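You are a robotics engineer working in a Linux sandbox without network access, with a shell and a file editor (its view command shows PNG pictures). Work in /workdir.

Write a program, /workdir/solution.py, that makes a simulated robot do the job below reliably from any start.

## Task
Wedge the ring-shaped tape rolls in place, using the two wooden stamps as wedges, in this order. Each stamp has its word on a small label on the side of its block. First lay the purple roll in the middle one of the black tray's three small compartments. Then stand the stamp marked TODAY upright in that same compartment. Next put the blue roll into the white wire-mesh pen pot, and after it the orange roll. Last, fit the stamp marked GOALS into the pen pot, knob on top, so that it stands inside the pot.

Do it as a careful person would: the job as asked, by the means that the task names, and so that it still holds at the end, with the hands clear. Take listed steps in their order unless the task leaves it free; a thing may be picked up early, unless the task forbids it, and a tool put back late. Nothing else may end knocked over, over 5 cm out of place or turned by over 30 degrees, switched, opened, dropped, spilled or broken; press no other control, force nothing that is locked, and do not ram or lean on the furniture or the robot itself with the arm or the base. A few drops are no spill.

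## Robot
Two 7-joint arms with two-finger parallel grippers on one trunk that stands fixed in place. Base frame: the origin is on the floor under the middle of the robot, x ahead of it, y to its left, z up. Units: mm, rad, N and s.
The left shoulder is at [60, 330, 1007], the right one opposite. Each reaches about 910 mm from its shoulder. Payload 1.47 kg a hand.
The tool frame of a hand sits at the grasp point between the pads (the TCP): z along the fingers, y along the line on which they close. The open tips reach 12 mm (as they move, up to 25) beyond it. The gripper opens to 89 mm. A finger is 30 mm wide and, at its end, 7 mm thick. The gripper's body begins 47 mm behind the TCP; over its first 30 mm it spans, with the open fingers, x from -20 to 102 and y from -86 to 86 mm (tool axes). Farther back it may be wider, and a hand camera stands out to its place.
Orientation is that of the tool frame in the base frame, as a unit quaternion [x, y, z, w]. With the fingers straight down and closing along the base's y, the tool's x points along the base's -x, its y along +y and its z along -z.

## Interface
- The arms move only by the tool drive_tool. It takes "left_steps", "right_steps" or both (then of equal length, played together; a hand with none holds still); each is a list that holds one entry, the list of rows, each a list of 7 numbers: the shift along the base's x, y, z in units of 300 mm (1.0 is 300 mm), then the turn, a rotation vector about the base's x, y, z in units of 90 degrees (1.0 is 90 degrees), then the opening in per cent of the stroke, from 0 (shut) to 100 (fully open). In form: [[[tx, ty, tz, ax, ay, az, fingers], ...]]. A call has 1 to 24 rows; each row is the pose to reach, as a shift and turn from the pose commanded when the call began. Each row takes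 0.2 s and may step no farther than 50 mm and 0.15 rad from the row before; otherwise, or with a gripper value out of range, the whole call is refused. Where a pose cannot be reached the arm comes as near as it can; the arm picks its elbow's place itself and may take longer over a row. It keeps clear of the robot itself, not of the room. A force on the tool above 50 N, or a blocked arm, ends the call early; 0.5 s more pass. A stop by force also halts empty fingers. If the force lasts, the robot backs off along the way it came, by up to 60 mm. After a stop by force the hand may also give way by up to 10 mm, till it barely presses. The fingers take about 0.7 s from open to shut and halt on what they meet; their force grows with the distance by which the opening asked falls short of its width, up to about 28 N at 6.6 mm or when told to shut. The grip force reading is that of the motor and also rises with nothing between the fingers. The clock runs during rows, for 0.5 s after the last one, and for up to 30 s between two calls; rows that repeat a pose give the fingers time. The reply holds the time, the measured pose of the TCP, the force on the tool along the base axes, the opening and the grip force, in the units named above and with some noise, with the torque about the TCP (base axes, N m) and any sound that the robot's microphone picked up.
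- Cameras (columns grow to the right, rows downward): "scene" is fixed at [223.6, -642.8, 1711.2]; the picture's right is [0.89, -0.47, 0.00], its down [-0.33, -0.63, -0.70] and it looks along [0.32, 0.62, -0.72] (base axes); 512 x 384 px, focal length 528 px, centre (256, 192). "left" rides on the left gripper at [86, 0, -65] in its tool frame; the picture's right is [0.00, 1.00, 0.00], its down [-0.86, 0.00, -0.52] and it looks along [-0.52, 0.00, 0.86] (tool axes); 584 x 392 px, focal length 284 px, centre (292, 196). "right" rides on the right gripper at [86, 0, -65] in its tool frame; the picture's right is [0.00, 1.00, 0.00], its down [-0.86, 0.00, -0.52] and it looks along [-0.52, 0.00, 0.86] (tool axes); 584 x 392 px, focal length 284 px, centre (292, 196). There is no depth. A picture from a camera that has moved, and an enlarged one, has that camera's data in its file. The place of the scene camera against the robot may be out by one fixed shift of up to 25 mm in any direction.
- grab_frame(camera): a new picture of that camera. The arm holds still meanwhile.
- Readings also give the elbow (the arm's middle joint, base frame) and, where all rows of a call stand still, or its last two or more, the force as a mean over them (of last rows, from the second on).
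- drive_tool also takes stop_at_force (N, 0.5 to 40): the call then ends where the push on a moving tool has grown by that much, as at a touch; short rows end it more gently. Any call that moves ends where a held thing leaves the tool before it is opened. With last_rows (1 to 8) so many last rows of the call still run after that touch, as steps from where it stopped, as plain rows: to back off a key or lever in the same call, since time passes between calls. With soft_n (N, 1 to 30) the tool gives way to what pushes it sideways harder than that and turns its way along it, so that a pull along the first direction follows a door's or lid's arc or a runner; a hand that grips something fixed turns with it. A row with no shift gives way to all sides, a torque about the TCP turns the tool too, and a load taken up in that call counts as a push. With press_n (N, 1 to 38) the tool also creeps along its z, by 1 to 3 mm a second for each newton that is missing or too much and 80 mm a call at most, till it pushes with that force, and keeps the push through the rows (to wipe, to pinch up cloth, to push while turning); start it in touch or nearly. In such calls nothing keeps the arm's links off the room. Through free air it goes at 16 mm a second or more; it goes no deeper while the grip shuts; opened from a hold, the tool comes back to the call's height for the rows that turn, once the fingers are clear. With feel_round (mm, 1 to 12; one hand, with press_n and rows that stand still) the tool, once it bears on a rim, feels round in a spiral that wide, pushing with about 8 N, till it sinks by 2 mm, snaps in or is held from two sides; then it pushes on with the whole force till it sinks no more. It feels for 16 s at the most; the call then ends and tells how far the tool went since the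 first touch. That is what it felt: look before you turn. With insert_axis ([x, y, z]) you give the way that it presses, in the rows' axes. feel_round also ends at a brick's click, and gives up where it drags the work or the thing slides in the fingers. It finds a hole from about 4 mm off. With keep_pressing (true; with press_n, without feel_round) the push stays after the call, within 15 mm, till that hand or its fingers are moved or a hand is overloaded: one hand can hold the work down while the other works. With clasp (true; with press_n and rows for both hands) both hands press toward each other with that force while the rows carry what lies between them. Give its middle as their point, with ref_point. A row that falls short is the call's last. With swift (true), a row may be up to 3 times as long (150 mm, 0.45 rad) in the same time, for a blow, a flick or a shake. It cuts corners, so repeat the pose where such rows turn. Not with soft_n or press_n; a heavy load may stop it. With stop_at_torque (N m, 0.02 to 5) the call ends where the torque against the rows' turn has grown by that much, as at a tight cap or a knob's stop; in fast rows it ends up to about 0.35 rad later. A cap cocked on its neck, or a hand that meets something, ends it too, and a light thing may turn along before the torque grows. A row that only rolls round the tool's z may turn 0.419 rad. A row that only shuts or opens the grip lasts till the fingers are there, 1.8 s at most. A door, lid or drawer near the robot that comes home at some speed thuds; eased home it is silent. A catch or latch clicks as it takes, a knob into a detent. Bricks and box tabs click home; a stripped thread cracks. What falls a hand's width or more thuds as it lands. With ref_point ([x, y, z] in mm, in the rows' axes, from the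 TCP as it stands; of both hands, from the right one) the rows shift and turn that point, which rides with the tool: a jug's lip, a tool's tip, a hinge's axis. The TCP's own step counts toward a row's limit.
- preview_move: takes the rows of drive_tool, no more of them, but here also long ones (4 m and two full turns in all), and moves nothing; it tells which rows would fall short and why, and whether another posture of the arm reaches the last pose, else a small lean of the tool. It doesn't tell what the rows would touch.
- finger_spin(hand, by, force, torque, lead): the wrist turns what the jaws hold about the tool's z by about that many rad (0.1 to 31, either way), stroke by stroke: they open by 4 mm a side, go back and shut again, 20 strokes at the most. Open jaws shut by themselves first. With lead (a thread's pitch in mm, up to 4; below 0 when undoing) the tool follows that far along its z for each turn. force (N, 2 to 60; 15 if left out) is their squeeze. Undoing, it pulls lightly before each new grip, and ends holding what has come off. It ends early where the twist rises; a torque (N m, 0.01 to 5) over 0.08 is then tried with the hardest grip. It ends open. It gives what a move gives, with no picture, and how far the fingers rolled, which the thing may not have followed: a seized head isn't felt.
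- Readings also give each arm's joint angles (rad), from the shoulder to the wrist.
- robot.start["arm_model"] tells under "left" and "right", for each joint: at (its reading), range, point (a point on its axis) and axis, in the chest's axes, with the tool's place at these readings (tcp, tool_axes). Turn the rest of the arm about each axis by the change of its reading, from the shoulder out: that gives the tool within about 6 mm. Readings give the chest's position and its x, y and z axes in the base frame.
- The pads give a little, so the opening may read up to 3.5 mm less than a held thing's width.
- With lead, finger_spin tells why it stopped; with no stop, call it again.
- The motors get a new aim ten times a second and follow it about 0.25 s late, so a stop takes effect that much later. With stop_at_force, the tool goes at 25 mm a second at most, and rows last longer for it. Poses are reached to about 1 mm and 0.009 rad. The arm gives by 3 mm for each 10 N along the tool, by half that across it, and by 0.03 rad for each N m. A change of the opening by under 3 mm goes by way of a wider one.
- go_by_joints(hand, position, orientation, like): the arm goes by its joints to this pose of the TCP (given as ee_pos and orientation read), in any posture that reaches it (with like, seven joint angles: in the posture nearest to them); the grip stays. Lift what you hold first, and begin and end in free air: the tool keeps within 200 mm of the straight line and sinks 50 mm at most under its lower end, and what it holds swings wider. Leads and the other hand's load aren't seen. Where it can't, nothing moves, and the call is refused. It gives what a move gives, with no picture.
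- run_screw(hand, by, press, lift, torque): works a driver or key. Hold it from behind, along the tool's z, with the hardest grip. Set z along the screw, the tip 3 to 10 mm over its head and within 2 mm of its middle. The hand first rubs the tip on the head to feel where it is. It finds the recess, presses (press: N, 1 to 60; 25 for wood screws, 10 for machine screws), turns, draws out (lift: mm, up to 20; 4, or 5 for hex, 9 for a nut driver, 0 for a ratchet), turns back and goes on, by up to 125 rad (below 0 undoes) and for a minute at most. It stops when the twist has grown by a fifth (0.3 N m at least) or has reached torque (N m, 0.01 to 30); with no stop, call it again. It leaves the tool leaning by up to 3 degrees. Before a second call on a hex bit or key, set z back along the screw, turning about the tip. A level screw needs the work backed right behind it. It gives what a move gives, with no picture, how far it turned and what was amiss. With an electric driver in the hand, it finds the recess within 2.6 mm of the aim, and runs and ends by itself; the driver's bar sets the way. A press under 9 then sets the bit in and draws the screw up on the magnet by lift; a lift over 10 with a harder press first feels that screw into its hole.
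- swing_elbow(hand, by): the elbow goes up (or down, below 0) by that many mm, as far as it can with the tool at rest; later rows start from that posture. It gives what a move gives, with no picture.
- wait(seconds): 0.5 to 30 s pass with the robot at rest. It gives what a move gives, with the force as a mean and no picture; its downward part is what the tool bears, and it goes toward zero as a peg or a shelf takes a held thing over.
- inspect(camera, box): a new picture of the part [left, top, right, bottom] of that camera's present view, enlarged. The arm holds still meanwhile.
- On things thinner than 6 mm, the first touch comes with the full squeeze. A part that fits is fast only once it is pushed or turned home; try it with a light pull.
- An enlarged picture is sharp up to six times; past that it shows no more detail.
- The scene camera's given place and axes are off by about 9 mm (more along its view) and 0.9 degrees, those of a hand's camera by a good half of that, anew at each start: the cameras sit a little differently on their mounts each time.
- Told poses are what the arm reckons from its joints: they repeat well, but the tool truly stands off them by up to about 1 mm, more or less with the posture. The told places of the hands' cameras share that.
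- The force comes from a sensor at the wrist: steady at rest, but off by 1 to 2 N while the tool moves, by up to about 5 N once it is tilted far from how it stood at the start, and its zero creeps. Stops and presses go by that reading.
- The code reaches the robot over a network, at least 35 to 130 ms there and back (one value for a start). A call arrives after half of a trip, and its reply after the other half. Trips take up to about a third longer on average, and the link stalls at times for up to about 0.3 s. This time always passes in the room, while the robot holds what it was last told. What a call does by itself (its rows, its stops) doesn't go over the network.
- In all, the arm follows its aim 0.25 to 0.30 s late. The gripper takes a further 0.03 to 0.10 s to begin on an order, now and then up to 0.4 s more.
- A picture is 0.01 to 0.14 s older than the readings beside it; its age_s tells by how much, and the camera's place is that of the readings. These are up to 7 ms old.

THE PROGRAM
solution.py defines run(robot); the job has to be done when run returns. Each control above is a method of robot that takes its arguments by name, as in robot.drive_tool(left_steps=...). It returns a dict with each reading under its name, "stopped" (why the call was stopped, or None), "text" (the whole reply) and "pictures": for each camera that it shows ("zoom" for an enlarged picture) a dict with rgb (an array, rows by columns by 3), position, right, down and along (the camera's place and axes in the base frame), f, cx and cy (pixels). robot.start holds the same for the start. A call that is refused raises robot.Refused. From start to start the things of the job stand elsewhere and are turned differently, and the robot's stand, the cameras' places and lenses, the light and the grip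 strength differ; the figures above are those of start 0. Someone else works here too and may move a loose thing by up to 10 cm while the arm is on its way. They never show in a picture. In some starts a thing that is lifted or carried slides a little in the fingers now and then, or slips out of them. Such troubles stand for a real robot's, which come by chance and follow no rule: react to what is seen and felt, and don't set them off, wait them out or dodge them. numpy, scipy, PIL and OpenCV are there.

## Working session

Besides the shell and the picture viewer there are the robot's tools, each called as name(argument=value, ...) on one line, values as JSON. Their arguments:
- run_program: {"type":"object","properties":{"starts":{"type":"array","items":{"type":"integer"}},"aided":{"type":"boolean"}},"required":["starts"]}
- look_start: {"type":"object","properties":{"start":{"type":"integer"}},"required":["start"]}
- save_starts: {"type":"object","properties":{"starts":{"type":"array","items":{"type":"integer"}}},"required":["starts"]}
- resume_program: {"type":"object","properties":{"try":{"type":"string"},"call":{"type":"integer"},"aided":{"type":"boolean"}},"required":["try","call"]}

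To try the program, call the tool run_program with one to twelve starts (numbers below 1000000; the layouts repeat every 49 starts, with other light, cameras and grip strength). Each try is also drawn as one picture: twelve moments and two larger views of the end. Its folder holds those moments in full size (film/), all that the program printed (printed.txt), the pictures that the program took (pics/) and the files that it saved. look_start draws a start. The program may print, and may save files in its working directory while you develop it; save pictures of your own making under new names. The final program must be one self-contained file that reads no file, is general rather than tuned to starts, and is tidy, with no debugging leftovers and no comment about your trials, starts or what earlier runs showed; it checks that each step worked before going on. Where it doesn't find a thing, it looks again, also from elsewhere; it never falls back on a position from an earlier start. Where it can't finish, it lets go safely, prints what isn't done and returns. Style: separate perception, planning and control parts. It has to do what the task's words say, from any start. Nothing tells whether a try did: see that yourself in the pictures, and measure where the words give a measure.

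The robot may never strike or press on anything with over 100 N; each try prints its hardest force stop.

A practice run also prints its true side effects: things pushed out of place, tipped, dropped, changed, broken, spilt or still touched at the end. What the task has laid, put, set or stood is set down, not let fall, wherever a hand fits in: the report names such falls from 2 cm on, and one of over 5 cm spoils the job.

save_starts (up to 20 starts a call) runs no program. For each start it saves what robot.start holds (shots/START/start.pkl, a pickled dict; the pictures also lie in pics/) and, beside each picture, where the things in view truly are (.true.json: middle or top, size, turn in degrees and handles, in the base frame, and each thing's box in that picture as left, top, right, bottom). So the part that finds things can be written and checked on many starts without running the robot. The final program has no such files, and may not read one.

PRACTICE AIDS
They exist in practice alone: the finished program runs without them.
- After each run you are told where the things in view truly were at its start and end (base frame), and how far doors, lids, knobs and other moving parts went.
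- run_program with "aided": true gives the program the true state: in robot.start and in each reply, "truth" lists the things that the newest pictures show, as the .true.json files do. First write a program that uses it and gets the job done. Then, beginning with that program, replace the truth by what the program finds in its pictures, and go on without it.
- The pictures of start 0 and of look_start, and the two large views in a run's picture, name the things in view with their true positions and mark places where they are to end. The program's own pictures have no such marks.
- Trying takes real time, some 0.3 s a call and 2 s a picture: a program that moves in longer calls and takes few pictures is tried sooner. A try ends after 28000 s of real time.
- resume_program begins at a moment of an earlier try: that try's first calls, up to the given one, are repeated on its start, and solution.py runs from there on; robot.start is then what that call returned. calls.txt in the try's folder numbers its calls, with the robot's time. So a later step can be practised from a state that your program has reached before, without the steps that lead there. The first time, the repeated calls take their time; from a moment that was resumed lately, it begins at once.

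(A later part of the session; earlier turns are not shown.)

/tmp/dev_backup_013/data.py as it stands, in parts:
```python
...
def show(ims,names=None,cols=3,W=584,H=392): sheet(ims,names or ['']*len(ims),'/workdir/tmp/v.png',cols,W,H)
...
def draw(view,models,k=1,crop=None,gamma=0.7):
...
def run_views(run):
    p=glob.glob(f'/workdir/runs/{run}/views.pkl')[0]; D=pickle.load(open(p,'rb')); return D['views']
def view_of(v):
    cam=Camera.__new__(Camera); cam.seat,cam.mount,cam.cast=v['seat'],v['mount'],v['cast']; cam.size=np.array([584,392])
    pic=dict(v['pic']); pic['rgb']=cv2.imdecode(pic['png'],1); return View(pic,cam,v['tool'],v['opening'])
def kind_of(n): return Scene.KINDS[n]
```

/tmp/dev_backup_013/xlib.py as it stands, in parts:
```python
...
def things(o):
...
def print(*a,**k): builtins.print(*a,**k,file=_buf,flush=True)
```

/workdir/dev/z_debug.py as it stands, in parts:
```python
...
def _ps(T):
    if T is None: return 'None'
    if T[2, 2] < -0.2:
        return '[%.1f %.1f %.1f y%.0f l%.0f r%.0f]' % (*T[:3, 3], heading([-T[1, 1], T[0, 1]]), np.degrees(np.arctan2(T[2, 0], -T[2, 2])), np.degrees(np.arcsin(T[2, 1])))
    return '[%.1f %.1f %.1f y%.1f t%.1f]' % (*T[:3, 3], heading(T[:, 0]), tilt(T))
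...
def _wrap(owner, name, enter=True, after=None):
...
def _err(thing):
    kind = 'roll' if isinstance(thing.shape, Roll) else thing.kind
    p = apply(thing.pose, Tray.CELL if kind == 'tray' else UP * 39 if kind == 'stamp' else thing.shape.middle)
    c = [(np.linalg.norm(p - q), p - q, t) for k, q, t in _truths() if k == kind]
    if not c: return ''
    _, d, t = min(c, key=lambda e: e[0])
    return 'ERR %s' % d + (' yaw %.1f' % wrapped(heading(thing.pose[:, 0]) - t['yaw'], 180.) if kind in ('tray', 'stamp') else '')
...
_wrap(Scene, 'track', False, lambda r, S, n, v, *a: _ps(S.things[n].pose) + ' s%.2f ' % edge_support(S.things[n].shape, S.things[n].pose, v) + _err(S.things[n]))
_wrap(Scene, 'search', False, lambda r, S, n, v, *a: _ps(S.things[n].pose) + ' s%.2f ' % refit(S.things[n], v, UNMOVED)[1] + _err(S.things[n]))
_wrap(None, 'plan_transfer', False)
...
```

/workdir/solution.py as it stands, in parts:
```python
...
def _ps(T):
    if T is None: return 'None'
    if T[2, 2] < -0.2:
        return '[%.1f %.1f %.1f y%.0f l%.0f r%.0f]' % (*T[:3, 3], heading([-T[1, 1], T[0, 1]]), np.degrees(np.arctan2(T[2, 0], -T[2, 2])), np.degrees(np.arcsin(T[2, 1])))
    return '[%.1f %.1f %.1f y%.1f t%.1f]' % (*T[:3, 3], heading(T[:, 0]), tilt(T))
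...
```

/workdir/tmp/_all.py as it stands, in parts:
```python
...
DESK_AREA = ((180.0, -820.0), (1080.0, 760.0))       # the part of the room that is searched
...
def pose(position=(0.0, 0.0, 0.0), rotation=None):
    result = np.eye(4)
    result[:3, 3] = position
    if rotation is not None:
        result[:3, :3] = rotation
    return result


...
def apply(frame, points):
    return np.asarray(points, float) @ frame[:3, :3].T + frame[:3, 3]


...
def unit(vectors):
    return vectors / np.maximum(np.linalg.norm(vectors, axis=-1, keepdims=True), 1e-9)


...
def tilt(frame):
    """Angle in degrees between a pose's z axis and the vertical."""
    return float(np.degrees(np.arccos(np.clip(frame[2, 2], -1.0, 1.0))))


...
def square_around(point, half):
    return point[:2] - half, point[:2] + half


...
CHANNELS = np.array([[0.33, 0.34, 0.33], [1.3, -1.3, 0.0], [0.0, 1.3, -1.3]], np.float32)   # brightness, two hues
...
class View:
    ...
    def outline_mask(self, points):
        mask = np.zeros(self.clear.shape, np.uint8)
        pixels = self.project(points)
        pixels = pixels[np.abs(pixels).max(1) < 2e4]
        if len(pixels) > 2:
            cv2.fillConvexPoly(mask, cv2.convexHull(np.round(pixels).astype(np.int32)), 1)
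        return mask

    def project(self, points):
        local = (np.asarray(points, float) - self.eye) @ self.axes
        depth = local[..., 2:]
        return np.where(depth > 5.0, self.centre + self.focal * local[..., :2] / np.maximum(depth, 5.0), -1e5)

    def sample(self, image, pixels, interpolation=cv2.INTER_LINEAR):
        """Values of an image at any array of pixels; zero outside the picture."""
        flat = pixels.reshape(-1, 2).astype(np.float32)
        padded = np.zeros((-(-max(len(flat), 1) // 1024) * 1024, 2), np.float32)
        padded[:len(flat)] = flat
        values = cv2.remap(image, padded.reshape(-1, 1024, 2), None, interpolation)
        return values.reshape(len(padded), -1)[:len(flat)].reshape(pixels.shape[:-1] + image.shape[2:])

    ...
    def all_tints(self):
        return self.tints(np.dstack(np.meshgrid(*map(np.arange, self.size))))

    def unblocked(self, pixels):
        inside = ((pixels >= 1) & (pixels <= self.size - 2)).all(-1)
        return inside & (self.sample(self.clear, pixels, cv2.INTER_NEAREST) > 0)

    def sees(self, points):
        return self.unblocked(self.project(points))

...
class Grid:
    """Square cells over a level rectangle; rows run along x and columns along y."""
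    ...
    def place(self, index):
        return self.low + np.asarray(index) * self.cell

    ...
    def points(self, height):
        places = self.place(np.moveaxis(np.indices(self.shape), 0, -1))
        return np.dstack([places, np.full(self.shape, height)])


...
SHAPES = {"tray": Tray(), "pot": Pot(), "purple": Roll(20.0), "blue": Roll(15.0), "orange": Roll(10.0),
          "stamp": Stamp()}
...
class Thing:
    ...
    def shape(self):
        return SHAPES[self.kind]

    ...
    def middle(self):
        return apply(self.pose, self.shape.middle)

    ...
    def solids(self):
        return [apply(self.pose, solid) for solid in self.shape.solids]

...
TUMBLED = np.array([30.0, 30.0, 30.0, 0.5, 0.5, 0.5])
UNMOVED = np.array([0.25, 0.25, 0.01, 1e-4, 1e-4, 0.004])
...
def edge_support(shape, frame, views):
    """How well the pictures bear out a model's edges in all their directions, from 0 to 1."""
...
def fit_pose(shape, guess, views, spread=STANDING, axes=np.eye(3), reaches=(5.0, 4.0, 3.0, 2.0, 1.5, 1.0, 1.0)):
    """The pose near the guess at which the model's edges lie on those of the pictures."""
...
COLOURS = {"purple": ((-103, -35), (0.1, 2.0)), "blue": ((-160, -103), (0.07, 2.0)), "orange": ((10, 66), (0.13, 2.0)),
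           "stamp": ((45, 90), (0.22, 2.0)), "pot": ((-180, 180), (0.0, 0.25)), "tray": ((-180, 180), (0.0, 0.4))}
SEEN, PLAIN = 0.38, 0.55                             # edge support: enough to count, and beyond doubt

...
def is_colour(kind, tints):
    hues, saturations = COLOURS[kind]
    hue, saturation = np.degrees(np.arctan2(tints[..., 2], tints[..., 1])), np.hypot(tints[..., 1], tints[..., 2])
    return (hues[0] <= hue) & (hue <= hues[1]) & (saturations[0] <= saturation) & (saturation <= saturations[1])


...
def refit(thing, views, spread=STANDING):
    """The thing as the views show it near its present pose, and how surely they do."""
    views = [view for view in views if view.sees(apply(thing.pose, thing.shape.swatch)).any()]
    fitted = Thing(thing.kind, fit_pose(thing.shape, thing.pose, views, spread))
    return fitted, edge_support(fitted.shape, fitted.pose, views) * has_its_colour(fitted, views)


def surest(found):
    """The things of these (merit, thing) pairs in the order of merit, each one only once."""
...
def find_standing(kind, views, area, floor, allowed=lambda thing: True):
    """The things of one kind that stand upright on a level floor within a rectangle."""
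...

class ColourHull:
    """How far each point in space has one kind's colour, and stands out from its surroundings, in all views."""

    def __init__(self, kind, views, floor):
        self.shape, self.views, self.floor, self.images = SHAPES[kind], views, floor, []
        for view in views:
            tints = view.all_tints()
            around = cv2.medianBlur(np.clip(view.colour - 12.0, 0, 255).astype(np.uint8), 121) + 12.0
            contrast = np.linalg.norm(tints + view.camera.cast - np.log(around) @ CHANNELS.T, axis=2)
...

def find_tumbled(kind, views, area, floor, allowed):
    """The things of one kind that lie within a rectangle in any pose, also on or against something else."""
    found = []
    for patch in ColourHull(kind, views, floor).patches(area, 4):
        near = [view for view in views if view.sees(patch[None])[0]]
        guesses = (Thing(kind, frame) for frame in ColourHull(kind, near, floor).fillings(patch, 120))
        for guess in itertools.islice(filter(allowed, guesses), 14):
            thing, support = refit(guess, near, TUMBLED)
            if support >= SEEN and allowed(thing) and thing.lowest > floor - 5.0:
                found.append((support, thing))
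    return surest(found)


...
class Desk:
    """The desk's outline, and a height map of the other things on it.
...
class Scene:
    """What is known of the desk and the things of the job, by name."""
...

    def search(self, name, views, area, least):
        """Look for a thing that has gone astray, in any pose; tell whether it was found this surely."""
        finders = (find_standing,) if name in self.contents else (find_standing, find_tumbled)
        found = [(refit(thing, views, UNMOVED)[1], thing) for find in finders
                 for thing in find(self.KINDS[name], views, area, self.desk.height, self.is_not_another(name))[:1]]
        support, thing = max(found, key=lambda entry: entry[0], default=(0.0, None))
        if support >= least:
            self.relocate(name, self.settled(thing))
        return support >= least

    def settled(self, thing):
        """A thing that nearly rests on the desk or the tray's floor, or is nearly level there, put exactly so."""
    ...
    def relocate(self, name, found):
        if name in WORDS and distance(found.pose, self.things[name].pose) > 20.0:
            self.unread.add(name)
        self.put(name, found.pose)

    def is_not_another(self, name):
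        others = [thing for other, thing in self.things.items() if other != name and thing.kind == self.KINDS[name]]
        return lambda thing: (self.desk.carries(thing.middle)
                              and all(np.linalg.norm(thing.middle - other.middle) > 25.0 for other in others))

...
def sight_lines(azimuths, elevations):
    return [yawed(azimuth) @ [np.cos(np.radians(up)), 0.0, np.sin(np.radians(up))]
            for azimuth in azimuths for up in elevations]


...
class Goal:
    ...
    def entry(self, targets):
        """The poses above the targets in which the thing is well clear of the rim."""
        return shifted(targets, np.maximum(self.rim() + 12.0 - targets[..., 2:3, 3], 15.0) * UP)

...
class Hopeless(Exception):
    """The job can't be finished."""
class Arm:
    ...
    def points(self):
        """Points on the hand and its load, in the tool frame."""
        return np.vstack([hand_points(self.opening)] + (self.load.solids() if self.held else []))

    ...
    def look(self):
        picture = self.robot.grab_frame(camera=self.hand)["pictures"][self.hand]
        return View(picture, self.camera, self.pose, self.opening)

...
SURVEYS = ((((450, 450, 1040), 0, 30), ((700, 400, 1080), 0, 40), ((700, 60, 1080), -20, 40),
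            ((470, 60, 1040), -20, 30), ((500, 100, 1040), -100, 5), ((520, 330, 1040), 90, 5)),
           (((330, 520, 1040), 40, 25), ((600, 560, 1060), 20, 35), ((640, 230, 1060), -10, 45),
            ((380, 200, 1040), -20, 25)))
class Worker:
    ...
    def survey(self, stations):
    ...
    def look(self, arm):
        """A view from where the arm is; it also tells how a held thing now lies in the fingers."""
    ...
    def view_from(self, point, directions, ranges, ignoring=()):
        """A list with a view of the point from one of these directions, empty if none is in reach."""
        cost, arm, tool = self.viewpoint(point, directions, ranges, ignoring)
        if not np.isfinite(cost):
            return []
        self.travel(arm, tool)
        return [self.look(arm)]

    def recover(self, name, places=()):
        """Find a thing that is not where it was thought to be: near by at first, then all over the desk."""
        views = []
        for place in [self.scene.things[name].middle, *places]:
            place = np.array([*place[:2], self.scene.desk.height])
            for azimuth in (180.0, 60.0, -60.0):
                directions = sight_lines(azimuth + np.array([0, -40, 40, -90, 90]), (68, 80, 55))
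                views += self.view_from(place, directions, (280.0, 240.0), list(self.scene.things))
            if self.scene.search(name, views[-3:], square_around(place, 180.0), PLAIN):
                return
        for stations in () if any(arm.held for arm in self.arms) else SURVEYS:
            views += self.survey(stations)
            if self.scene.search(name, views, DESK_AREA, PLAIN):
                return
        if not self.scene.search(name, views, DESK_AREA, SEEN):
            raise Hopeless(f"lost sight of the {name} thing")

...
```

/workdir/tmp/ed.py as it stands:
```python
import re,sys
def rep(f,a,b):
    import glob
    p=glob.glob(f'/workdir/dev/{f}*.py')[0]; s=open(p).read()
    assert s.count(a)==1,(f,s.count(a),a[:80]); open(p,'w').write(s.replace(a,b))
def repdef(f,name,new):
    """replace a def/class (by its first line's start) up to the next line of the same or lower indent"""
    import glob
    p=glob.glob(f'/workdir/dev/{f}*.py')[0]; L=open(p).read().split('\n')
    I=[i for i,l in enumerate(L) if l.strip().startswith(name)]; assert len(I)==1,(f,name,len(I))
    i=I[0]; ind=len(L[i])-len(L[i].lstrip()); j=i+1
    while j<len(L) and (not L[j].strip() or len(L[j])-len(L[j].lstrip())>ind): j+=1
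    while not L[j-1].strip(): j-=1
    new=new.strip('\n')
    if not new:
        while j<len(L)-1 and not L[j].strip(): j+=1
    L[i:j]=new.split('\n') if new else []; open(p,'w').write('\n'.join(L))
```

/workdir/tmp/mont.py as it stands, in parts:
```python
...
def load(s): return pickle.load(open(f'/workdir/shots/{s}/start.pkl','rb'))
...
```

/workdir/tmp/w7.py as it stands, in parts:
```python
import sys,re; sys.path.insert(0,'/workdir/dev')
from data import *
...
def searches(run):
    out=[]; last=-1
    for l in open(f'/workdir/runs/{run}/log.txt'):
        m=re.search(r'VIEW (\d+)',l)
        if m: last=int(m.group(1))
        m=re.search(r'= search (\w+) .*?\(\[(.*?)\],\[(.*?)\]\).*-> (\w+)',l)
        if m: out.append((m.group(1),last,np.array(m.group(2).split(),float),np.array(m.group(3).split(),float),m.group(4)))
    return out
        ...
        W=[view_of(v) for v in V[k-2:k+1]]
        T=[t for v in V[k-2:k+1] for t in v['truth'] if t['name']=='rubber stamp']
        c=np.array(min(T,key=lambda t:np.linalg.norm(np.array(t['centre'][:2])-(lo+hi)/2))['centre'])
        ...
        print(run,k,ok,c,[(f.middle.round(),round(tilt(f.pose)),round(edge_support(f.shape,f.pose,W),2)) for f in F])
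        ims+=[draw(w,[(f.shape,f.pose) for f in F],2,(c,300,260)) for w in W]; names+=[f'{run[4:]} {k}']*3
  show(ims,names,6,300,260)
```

View /workdir/tmp/v.png

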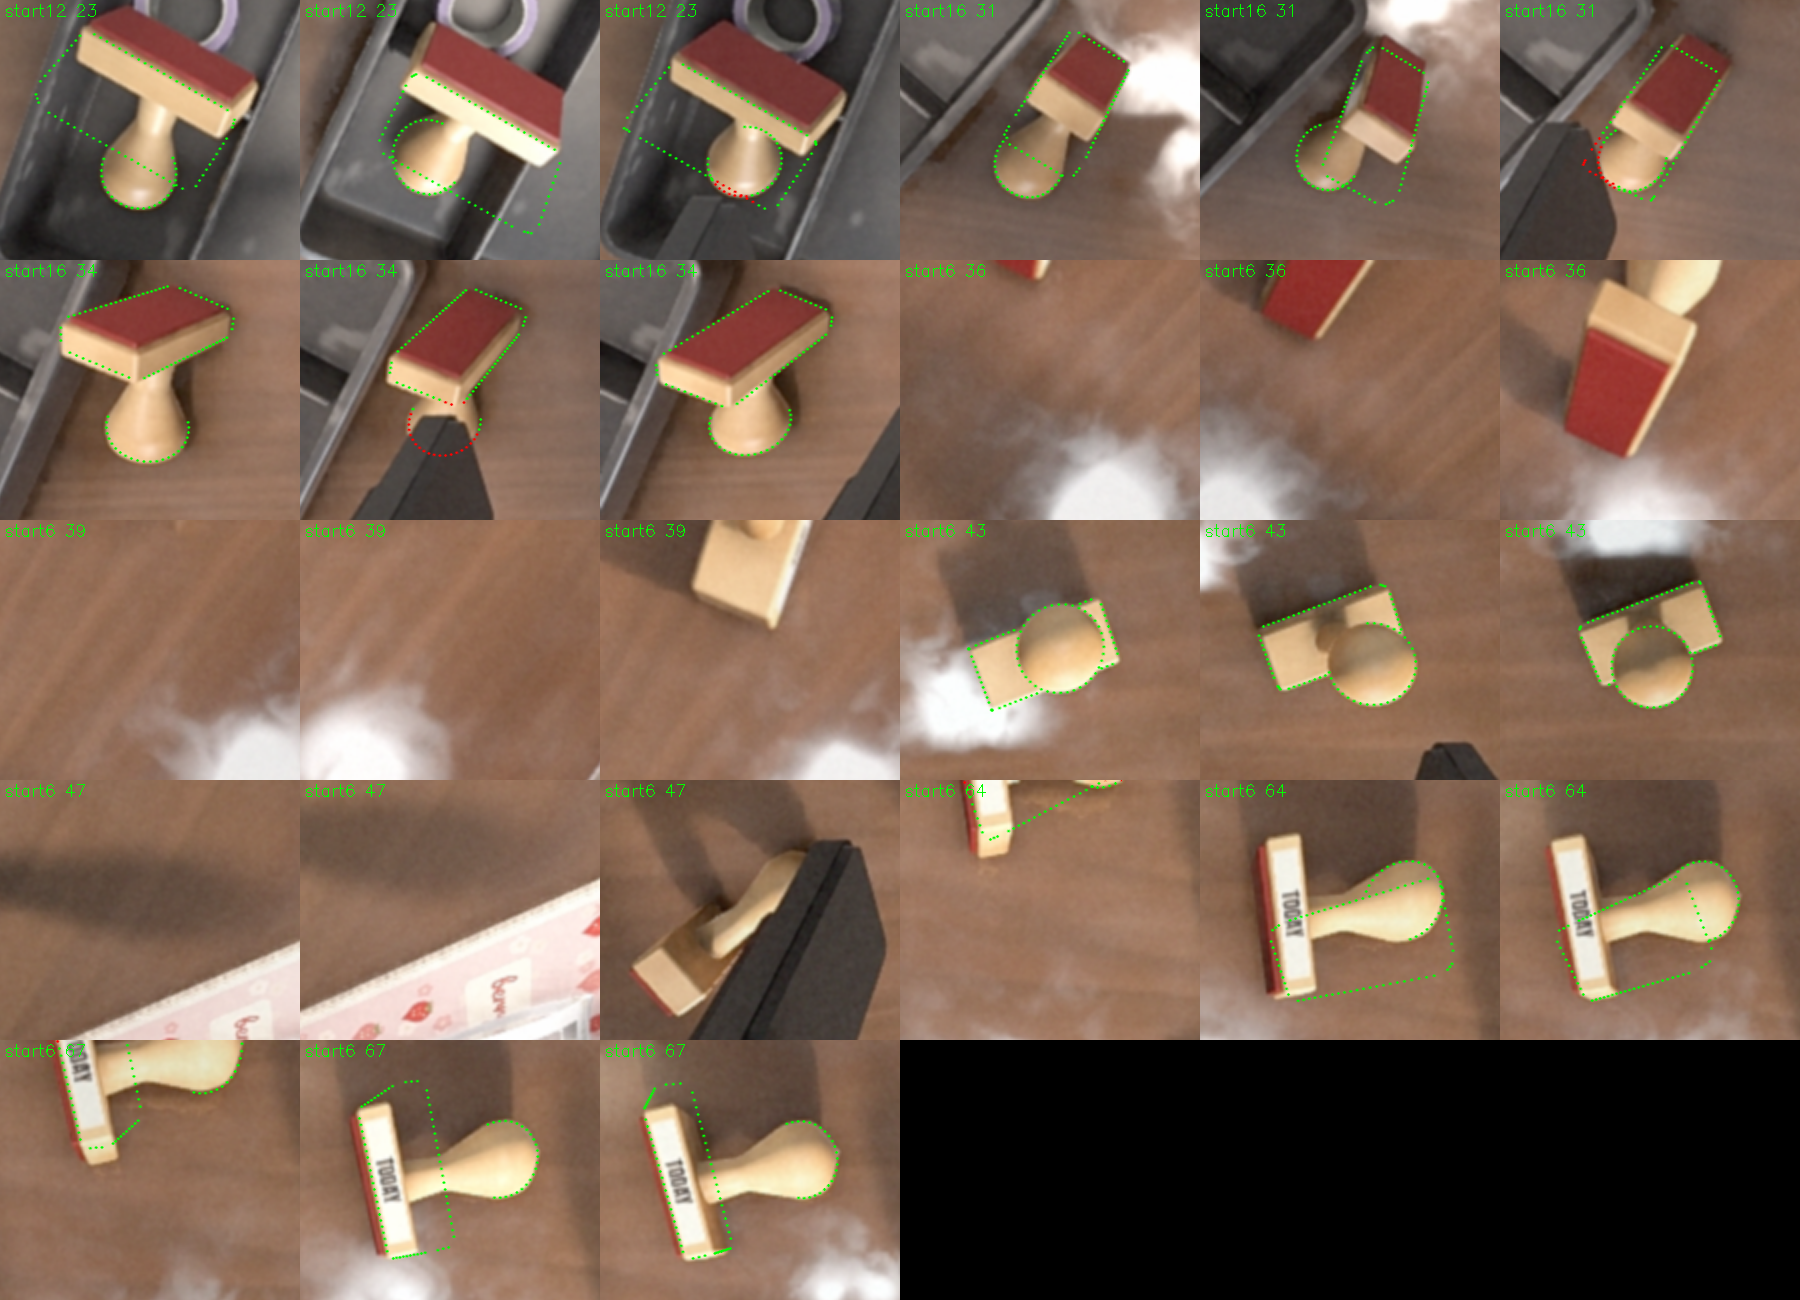

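```bash
cd /workdir && cp -r dev /tmp/dev_backup_018 && cat > tmp/e30.py <<'EOF'
from ed import *
rep('p4','''"stamp": ((45, 90), (0.22, 2.0)), "pot": ((-180, 180), (0.0, 0.25)), "tray": ((-180, 180), (0.0, 0.4))}''',
'''"stamp": ((45, 90), (0.22, 2.0)), "rubber": ((-8, 26), (0.5, 2.0)),
           "pot": ((-180, 180), (0.0, 0.25)), "tray": ((-180, 180), (0.0, 0.4))}''')
repdef('p4','class ColourHull','''
def likeness_picture(kind, view):
    """For each pixel, how far it has one kind's colours and stands out from its surroundings."""
    tints = view.all_tints()
    around = cv2.medianBlur(np.clip(view.colour - 12.0, 0, 255).astype(np.uint8), 121) + 12.0
    contrast = tints + view.camera.cast - np.log(around) @ CHANNELS.T
    likeness = is_colour(kind, tints) * np.minimum(np.linalg.norm(contrast, axis=2) / 0.3, 1.0)
    likeness = (likeness * (view.colour.min(2) < 245.0)).astype(np.float32)
    if kind == "stamp":
        # The rubber is red, and the label is a bright gap in the wood.
        likeness = np.maximum(likeness, is_colour("rubber", tints))
        gaps = cv2.morphologyEx(likeness, cv2.MORPH_CLOSE, cv2.getStructuringElement(cv2.MORPH_ELLIPSE, (19, 19)))
        likeness = np.maximum(likeness, gaps * (contrast[..., 0] > 0.2))
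    return cv2.GaussianBlur(likeness * view.clear, (0, 0), 1.2)


class ColourHull:
    """How far each point in space looks like one kind of thing in all views."""

    def __init__(self, kind, views, floor):
        self.shape, self.floor = SHAPES[kind], floor
        self.pictures = [(view, likeness_picture(kind, view)) for view in views]

    def at(self, points):
        total, count = 0.0, 0
        for view, picture in self.pictures:
            pixels = view.project(points)
            total, count = total + view.sample(picture, pixels), count + view.unblocked(pixels)
        return (total / np.maximum(count, 2)) ** 2 * (points[..., 2] > self.floor - 1.0)

    def patches(self, area, count):
        """The middles of the fullest patches over a rectangle."""
        grid, levels = Grid(*area, 6.0), self.floor + np.arange(3.0, 120.0, 6.0)
        fullness = ndimage.uniform_filter(np.dstack([self.at(grid.points(level)) for level in levels]), 6)
        peaks = np.argwhere((fullness > 0.03) & (fullness == ndimage.maximum_filter(fullness, 11)))
        return [np.r_[grid.place(peak[:2]), levels[peak[2]]]
                for peak in peaks[np.argsort(-fullness[tuple(peaks.T)])[:count]]]

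    def fillings(self, patch, count):
        """Poses in which the shape fills a patch best: random ones, improved step by step."""
        chance, flesh = np.random.default_rng(0), self.shape.flesh - self.shape.flesh.mean(0)
        places, turns = chance.normal(patch, 12.0, (count, 1, 3)), Rotation.random(count, chance).as_matrix()[:, None]
        for stride in np.geomspace(10.0, 1.5, 12):
            changes = chance.normal(0.0, stride, (count, 24, 6)) * (np.arange(24) > 0)[:, None]
            places = places + changes[..., :3]
            turns = Rotation.from_rotvec(changes[..., 3:].reshape(-1, 3) / 22.0).as_matrix().reshape(count, 24, 3, 3) @ turns
            scores = self.at(flesh @ turns.swapaxes(2, 3) + places[:, :, None]).mean(2)
            best = np.arange(count)[:, None], scores.argmax(1)[:, None]
            places, turns = places[best], turns[best]
        return [pose(places[k, 0], turns[k, 0]) @ pose(-self.shape.flesh.mean(0)) for k in np.argsort(-scores.max(1))]

    def agreement(self, thing):
        """How fully a thing lies in the hull and covers the colour that is seen around it, from 0 to 1."""
        covered, around = 0.0, 1.0
        for view, picture in self.pictures:
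            outline = np.max([view.outline_mask(solid) for solid in thing.solids()], 0)
            covered += picture[outline > 0].sum()
            around += picture[cv2.dilate(outline, np.ones((25, 25), np.uint8)) > 0].sum()
        return np.sqrt(self.at(apply(thing.pose, self.shape.flesh)).mean()) * covered / around
''')
EOF
cd tmp && python3 e30.py && cd .. && cat > tmp/w8.py <<'EOF'
import sys,re; sys.path.insert(0,'/workdir/dev'); sys.path.insert(0,'/workdir/tmp')
from data import *
from w7 import searches
ims=[];names=[]
for run,k in (('018_start12',23),('018_start16',31),('018_start16',34),('018_start6',43),('018_start6',64),('018_start6',67)):
    V=run_views(run); W=[view_of(v) for v in V[k-2:k+1]]
    name,_,lo,hi,ok=[s for s in searches(run) if s[1]==k][0]
    T=[t for v in V[k-2:k+1] for t in v['truth'] if t['name']=='rubber stamp']
    c=np.array(min(T,key=lambda t:np.linalg.norm(np.array(t['centre'][:2])-(lo+hi)/2)+1000*(t['centre'][2]>785))['centre'])
    H=ColourHull('stamp',W,749.5); p=min(H.patches((lo,hi),4),key=lambda p:np.linalg.norm(p-c))
    t0=time.time(); G=[Thing('stamp',f) for f in H.fillings(p,120)]; t1=time.time(); A=[H.agreement(g) for g in G[:60]]; t2=time.time()
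    o=np.argsort(A)[::-1][:12]; R=[]
    for i in o:
        f=Thing('stamp',fit_pose(G[i].shape,G[i].pose,W,TUMBLED)); R.append((edge_support(f.shape,f.pose,W),H.agreement(f),f,A[i],i))
    print(run,k,'%.1f %.1f %.1f'%(t1-t0,t2-t1,time.time()-t2),[(int(i),round(float(a0),2),round(s,2),round(float(a),2),round(tilt(f.pose))) for s,a,f,a0,i in R])
    f=max(R,key=lambda r:r[0]*r[1])[2]
    for w,(_,pic) in zip(W,H.pictures):
        ims.append(draw(w,[(f.shape,f.pose)],2,(c,300,260))); w.colour=np.dstack([pic*255+12]*3); ims.append(draw(w,[],2,(c,300,260),1.0)); names+=[f'{run[4:]} {k}','']
show(ims,names,6,300,260)
EOF
python3 tmp/w8.py
```

```text
018_start12 23 0.3 0.2 0.8 [(0, 0.94, 0.73, 0.91, 117), (1, 0.91, 0.73, 0.91, 117), (7, 0.91, 0.73, 0.91, 118), (2, 0.89, 0.73, 0.91, 117), (11, 0.85, 0.73, 0.91, 117), (3, 0.85, 0.73, 0.91, 117), (8, 0.82, 0.39, 0.79, 120), (12, 0.8, 0.4, 0.82, 110), (20, 0.8, 0.56, 0.87, 116), (17, 0.8, 0.36, 0.81, 117), (4, 0.78, 0.37, 0.77, 109), (22, 0.78, 0.41, 0.81, 108)]
018_start16 31 0.3 0.2 0.8 [(4, 0.87, 0.68, 0.86, 109), (20, 0.84, 0.67, 0.86, 109), (22, 0.84, 0.68, 0.86, 109), (13, 0.83, 0.39, 0.82, 117), (5, 0.82, 0.43, 0.82, 128), (9, 0.82, 0.46, 0.82, 123), (2, 0.81, 0.35, 0.83, 124), (21, 0.8, 0.33, 0.8, 124), (0, 0.79, 0.31, 0.81, 110), (11, 0.79, 0.33, 0.78, 105), (8, 0.79, 0.41, 0.8, 109), (12, 0.78, 0.44, 0.77, 136)]
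018_start16 34 0.3 0.2 0.8 [(2, 0.84, 0.77, 0.83, 109), (0, 0.83, 0.76, 0.83, 109), (3, 0.83, 0.77, 0.83, 109), (8, 0.82, 0.77, 0.83, 109), (5, 0.82, 0.77, 0.83, 109), (1, 0.82, 0.77, 0.83, 109), (7, 0.77, 0.46, 0.76, 123), (16, 0.77, 0.34, 0.75, 124), (28, 0.77, 0.41, 0.82, 110), (4, 0.76, 0.55, 0.81, 109), (32, 0.75, 0.37, 0.74, 114), (10, 0.75, 0.41, 0.77, 110)]
018_start6 43 0.4 0.2 0.8 [(0, 0.86, 0.55, 0.83, 112), (1, 0.86, 0.55, 0.83, 110), (3, 0.85, 0.58, 0.86, 112), (5, 0.84, 0.44, 0.83, 111), (14, 0.84, 0.5, 0.84, 111), (4, 0.82, 0.52, 0.83, 111), (15, 0.82, 0.44, 0.81, 113), (2, 0.81, 0.44, 0.79, 111), (11, 0.81, 0.52, 0.8, 112), (7, 0.81, 0.51, 0.8, 109), (25, 0.8, 0.42, 0.78, 113), (8, 0.8, 0.41, 0.75, 112)]
018_start6 64 0.4 0.2 0.7 [(5, 0.9, 0.7, 0.88, 91), (3, 0.89, 0.69, 0.89, 91), (7, 0.89, 0.62, 0.85, 94), (4, 0.89, 0.71, 0.88, 92), (1, 0.89, 0.7, 0.88, 92), (0, 0.88, 0.7, 0.88, 92), (14, 0.88, 0.62, 0.8, 98), (28, 0.85, 0.64, 0.85, 96), (9, 0.84, 0.62, 0.78, 96), (24, 0.84, 0.63, 0.83, 94), (11, 0.84, 0.69, 0.87, 93), (19, 0.83, 0.7, 0.88, 92)]
018_start6 67 0.4 0.2 0.7 [(8, 0.86, 0.58, 0.82, 88), (6, 0.86, 0.55, 0.79, 106), (14, 0.85, 0.6, 0.84, 94), (15, 0.85, 0.59, 0.79, 105), (20, 0.83, 0.6, 0.79, 104), (17, 0.83, 0.52, 0.84, 101), (3, 0.82, 0.49, 0.83, 108), (9, 0.82, 0.56, 0.78, 103), (1, 0.81, 0.55, 0.81, 104), (2, 0.81, 0.61, 0.77, 88), (24, 0.81, 0.51, 0.74, 81), (32, 0.81, 0.46, 0.83, 112)]
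```

View /workdir/tmp/v.png

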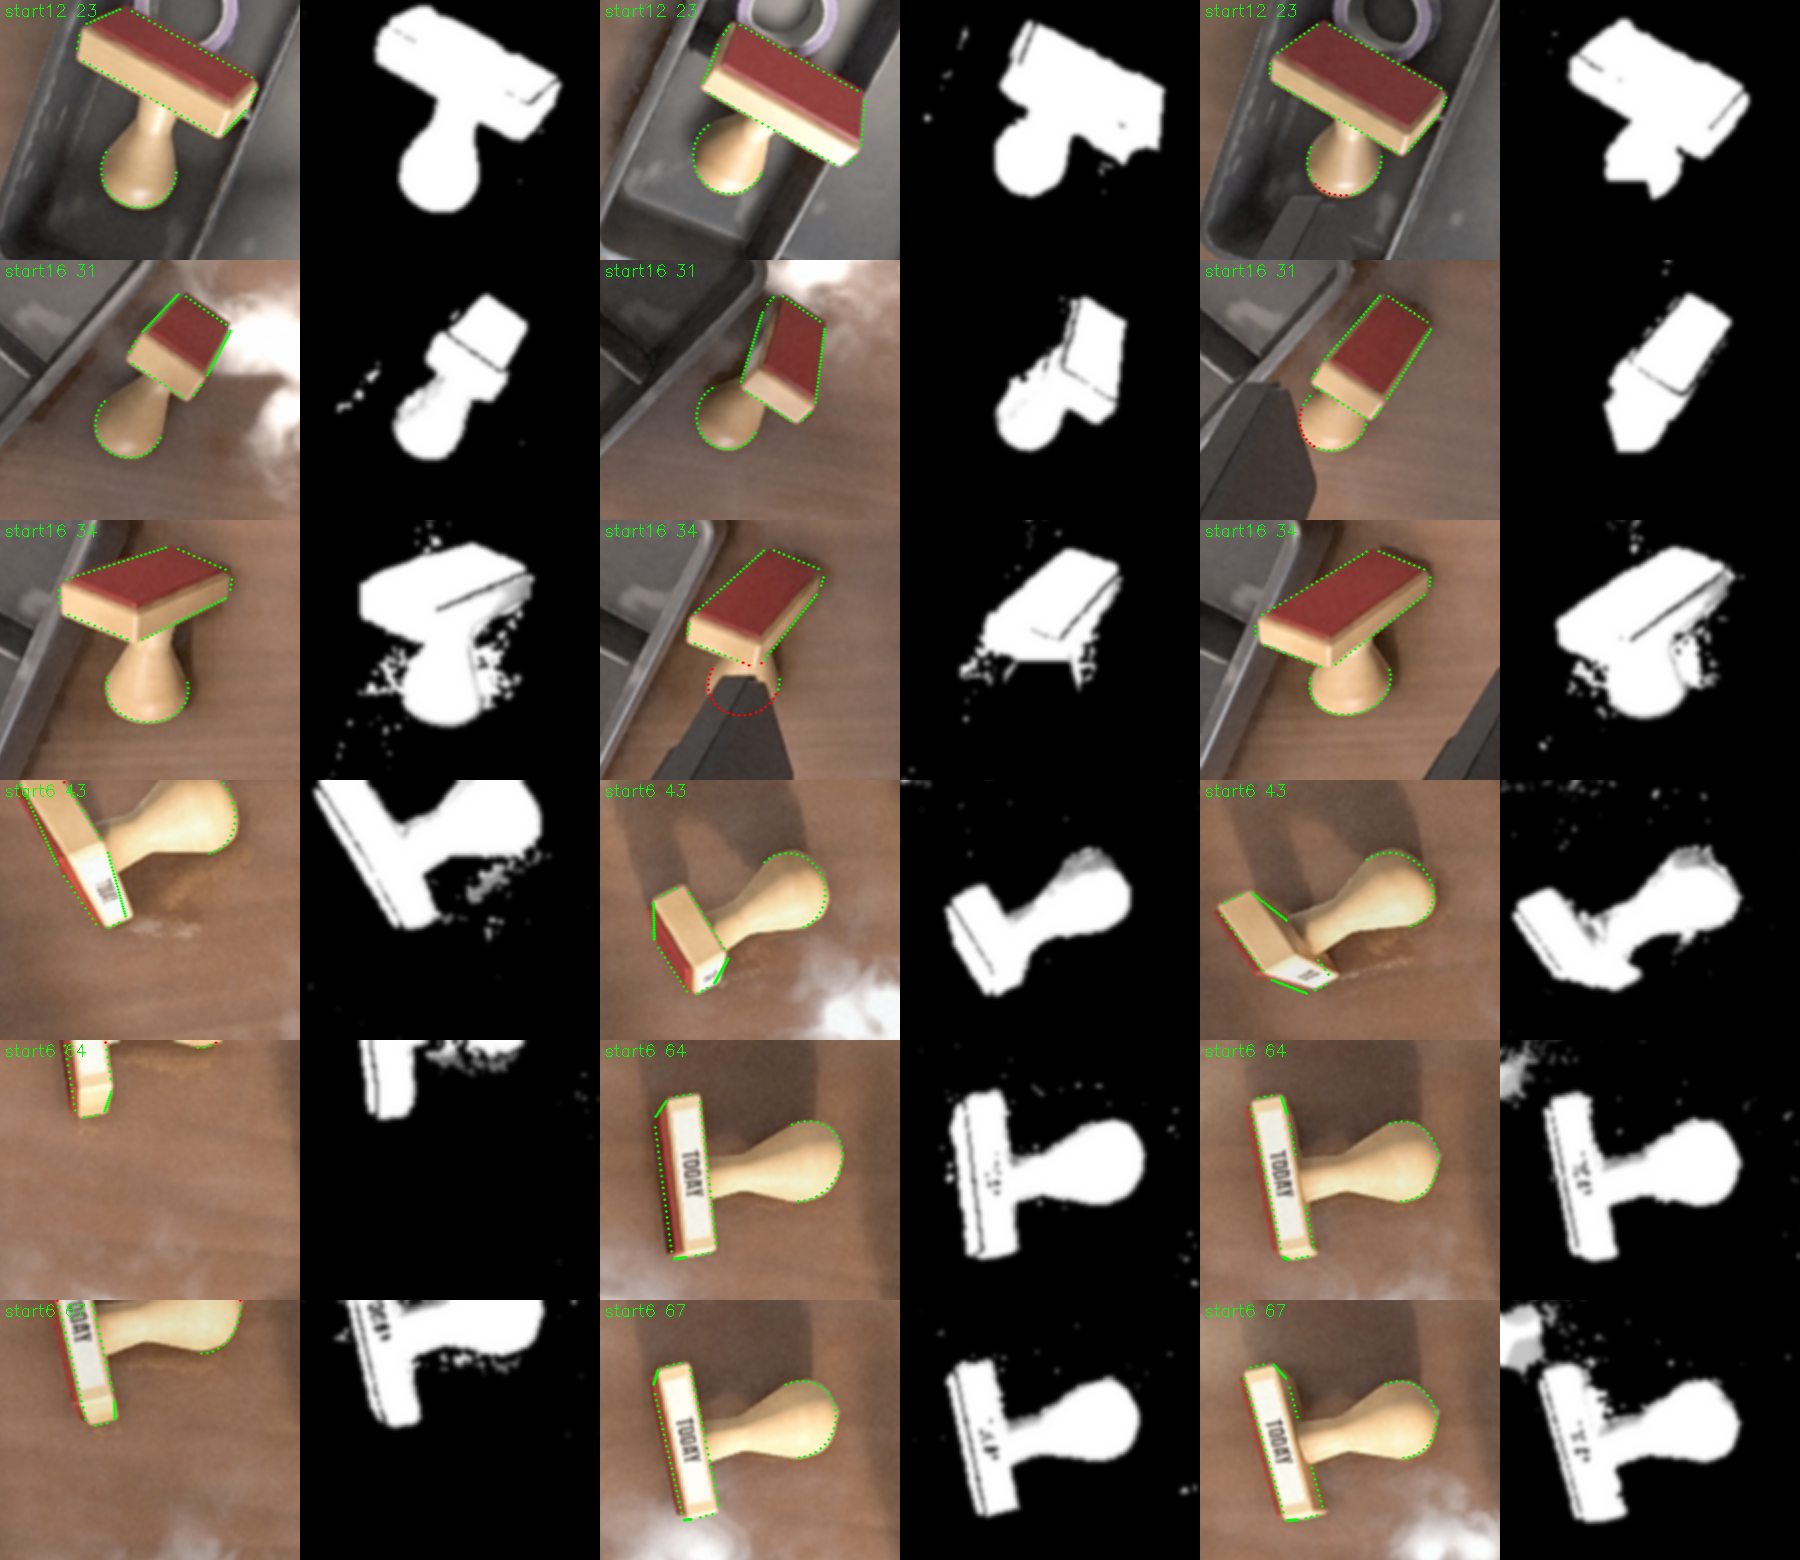

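```bash
cd /workdir && cat > tmp/e31.py <<'EOF'
from ed import *
# ---------------- search
rep('p4','''        self.shape, self.floor = SHAPES[kind], floor
        self.pictures = [(view, likeness_picture(kind, view)) for view in views]
''','''        self.kind, self.shape, self.floor = kind, SHAPES[kind], floor
        self.pictures = [(view, likeness_picture(kind, view)) for view in views]
''')
rep('p4','''        return [pose(places[k, 0], turns[k, 0]) @ pose(-self.shape.flesh.mean(0)) for k in np.argsort(-scores.max(1))]
''','''        return [Thing(self.kind, pose(places[k, 0], turns[k, 0]) @ pose(-self.shape.flesh.mean(0)))
                for k in np.argsort(-scores.max(1))]
''')
rep('p4','''        """Poses in which the shape fills a patch best: random ones, improved step by step."""''',
'''        """The thing in the poses that fill a patch best: random ones, improved step by step."""''')
repdef('p4','def find_tumbled','''
def views_of(thing, views):
    """The views that show most of a thing."""
    return [view for view in views if view.sees(np.vstack(thing.solids())).mean() > 0.6]


def find_tumbled(hull, area, allowed):
    """The things of a hull's kind that lie within a rectangle in any pose, also on or against something else."""
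    found = []
    for patch in hull.patches(area, 3):
        views = [view for view, _ in hull.pictures if view.sees(patch[None])[0]]
        for guess in sorted(filter(allowed, hull.fillings(patch, 120)[:60]), key=hull.agreement)[-12:]:
            thing = Thing(guess.kind, fit_pose(guess.shape, guess.pose, views, TUMBLED))
            if allowed(thing) and thing.lowest > hull.floor - 5.0:
                found.append((edge_support(thing.shape, thing.pose, views) * hull.agreement(thing), thing))
    return surest(found)
''')
repdef('p4','def search','''
    def search(self, name, views, area):
        """Where a thing that has gone astray may be, in any pose, as (sureness, thing) with the surest first."""
        kind, allowed, found = self.KINDS[name], self.is_not_another(name), []
        hull = None if name in self.contents else ColourHull(kind, views, self.desk.height)
        standing = find_standing(kind, views, area, self.desk.height, allowed)
        for thing in standing[:2] + (find_tumbled(hull, area, allowed)[:3] if hull else []):
            showing = views_of(thing, views)
            sureness = edge_support(thing.shape, thing.pose, showing) * min(len(showing) / 2, 1.0)
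            found.append((sureness * (min(hull.agreement(thing) / 0.6, 1.0) if hull else 1.0), self.settled(thing)))
        return sorted(found, key=lambda entry: -entry[0])
''')
repdef('p6','def recover','''
    def look_around(self, point):
        """Up to three views of a point, from directions well apart."""
        views = []
        for _ in range(3):
            directions = [direction for direction in sight_lines(range(-180, 180, 30), (62, 74, 50))
                          if all(direction @ unit(view.eye - point) < 0.74 for view in views)]
            views += self.view_from(point, directions, (270.0,), list(self.scene.things))
        return views

    def search_rounds(self, places):
        """Views and the rectangle to search in them: around these places at first, then all over the desk."""
        for place in places:
            yield self.look_around(np.r_[place[:2], self.scene.desk.height]), square_around(place, 180.0)
        for stations in () if any(arm.held for arm in self.arms) else SURVEYS:
            yield self.survey(stations), DESK_AREA

    def recover(self, name, places=()):
        """Find a thing that is not where it was thought to be; a doubtful find gets a closer look."""
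        best = SEEN, None
        for views, area in self.search_rounds([self.scene.things[name].middle, *places]):
            for sureness, thing in self.scene.search(name, views, area)[:2]:
                found = [(sureness, thing)]
                if HINT < sureness < CERTAIN:
                    found = self.scene.search(name, self.look_around(thing.middle), square_around(thing.middle, 60.0))
                best = max([best, *found], key=lambda entry: entry[0])
                if best[0] >= PLAIN:
                    return self.scene.relocate(name, best[1])
        if best[1] is None:
            raise Hopeless(f"lost sight of the {name} thing")
        self.scene.relocate(name, best[1])
''')
rep('p4','''SEEN, PLAIN = 0.38, 0.55                             # edge support: enough to count, and beyond doubt''',
'''HINT, SEEN, PLAIN, CERTAIN = 0.15, 0.38, 0.55, 0.7   # degrees of edge support''')
rep('z_debug','''_wrap(Scene, 'search', False, lambda r, S, n, v, *a: _ps(S.things[n].pose) + ' s%.2f ' % refit(S.things[n], v, UNMOVED)[1] + _err(S.things[n]))''',
'''_wrap(Scene, 'search', False, lambda r, S, n, v, *a: _err(r[0][1]) if r else '')''')
EOF
cd tmp && python3 e31.py && cd .. && cat > tmp/w9.py <<'EOF'
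import sys,re; sys.path.insert(0,'/workdir/dev'); sys.path.insert(0,'/workdir/tmp')
from data import *
def searches(run):
    out=[]; last=-1
    for l in open(f'/workdir/runs/{run}/log.txt'):
        m=re.search(r'VIEW (\d+)',l)
        if m: last=int(m.group(1))
        m=re.search(r'= search (\w+) \((.*?)\) \(\[(.*?)\],\[(.*?)\]\)',l)
        if m: 
            n=re.search(r'\.\.(\d+)',m.group(2)); n=int(n.group(1)) if n else m.group(2).count('V')
            out.append((m.group(1),last,np.array(m.group(3).split(),float),np.array(m.group(4).split(),float),n))
    return out
def scene_at(run,k):
    D=pickle.load(open(f'/workdir/runs/{run}/views.pkl','rb')); S=Scene(); S.desk=Desk.__new__(Desk); S.desk.__dict__.update(D['desk']); S.desk.grid=Grid(*DESK_AREA,5.)
    S.things={n:Thing(kind_of(n),p.copy()) for n,p in D['views'][k]['things'].items()}; return S
if __name__=='__main__':
  ims=[];names=[]
  for run in sorted(sum((glob.glob(f'/workdir/runs/{a}*') for a in sys.argv[1:]),[])):
    run=run[14:]; V=run_views(run)
    for name,k,lo,hi,n in searches(run):
        if n>3: continue
        W=[view_of(v) for v in V[k-n+1:k+1]]; S=scene_at(run,k); t0=time.time()
        F=S.search(name,W,(lo,hi)); H=ColourHull(kind_of(name),W,750) if name not in S.contents else None
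        print(run,k,name,[(round(s,2),round(float(H.agreement(f)),2) if H else 0,*f.middle.round().astype(int).tolist(),round(tilt(f.pose))) for s,f in F],'%.1f'%(time.time()-t0))
        if F:
            f=F[0][1]; w=(views_of(f,W) or W)[0]; ims.append(draw(w,[(f.shape,f.pose)],2,(f.middle,220,200))); names.append(f'{run[9:]} {k} {name} {F[0][0]:.2f}')
  show(ims,names,8,220,200)
EOF
python3 tmp/w9.py 018 017 016
```

```text
Traceback (most recent call last):
  File "/workdir/tmp/w9.py", line 19, in <module>
    run=run[14:]; V=run_views(run)
                    ~~~~~~~~~^^^^^
  File "/workdir/dev/data.py", line 37, in run_views
    p=glob.glob(f'/workdir/runs/{run}/views.pkl')[0]; D=pickle.load(open(p,'rb')); return D['views']
      ~~~~~~~~~~~~~~~~~~~~~~~~~~~~~~~~~~~~~~~~~~~^^^
IndexError: list index out of range
```

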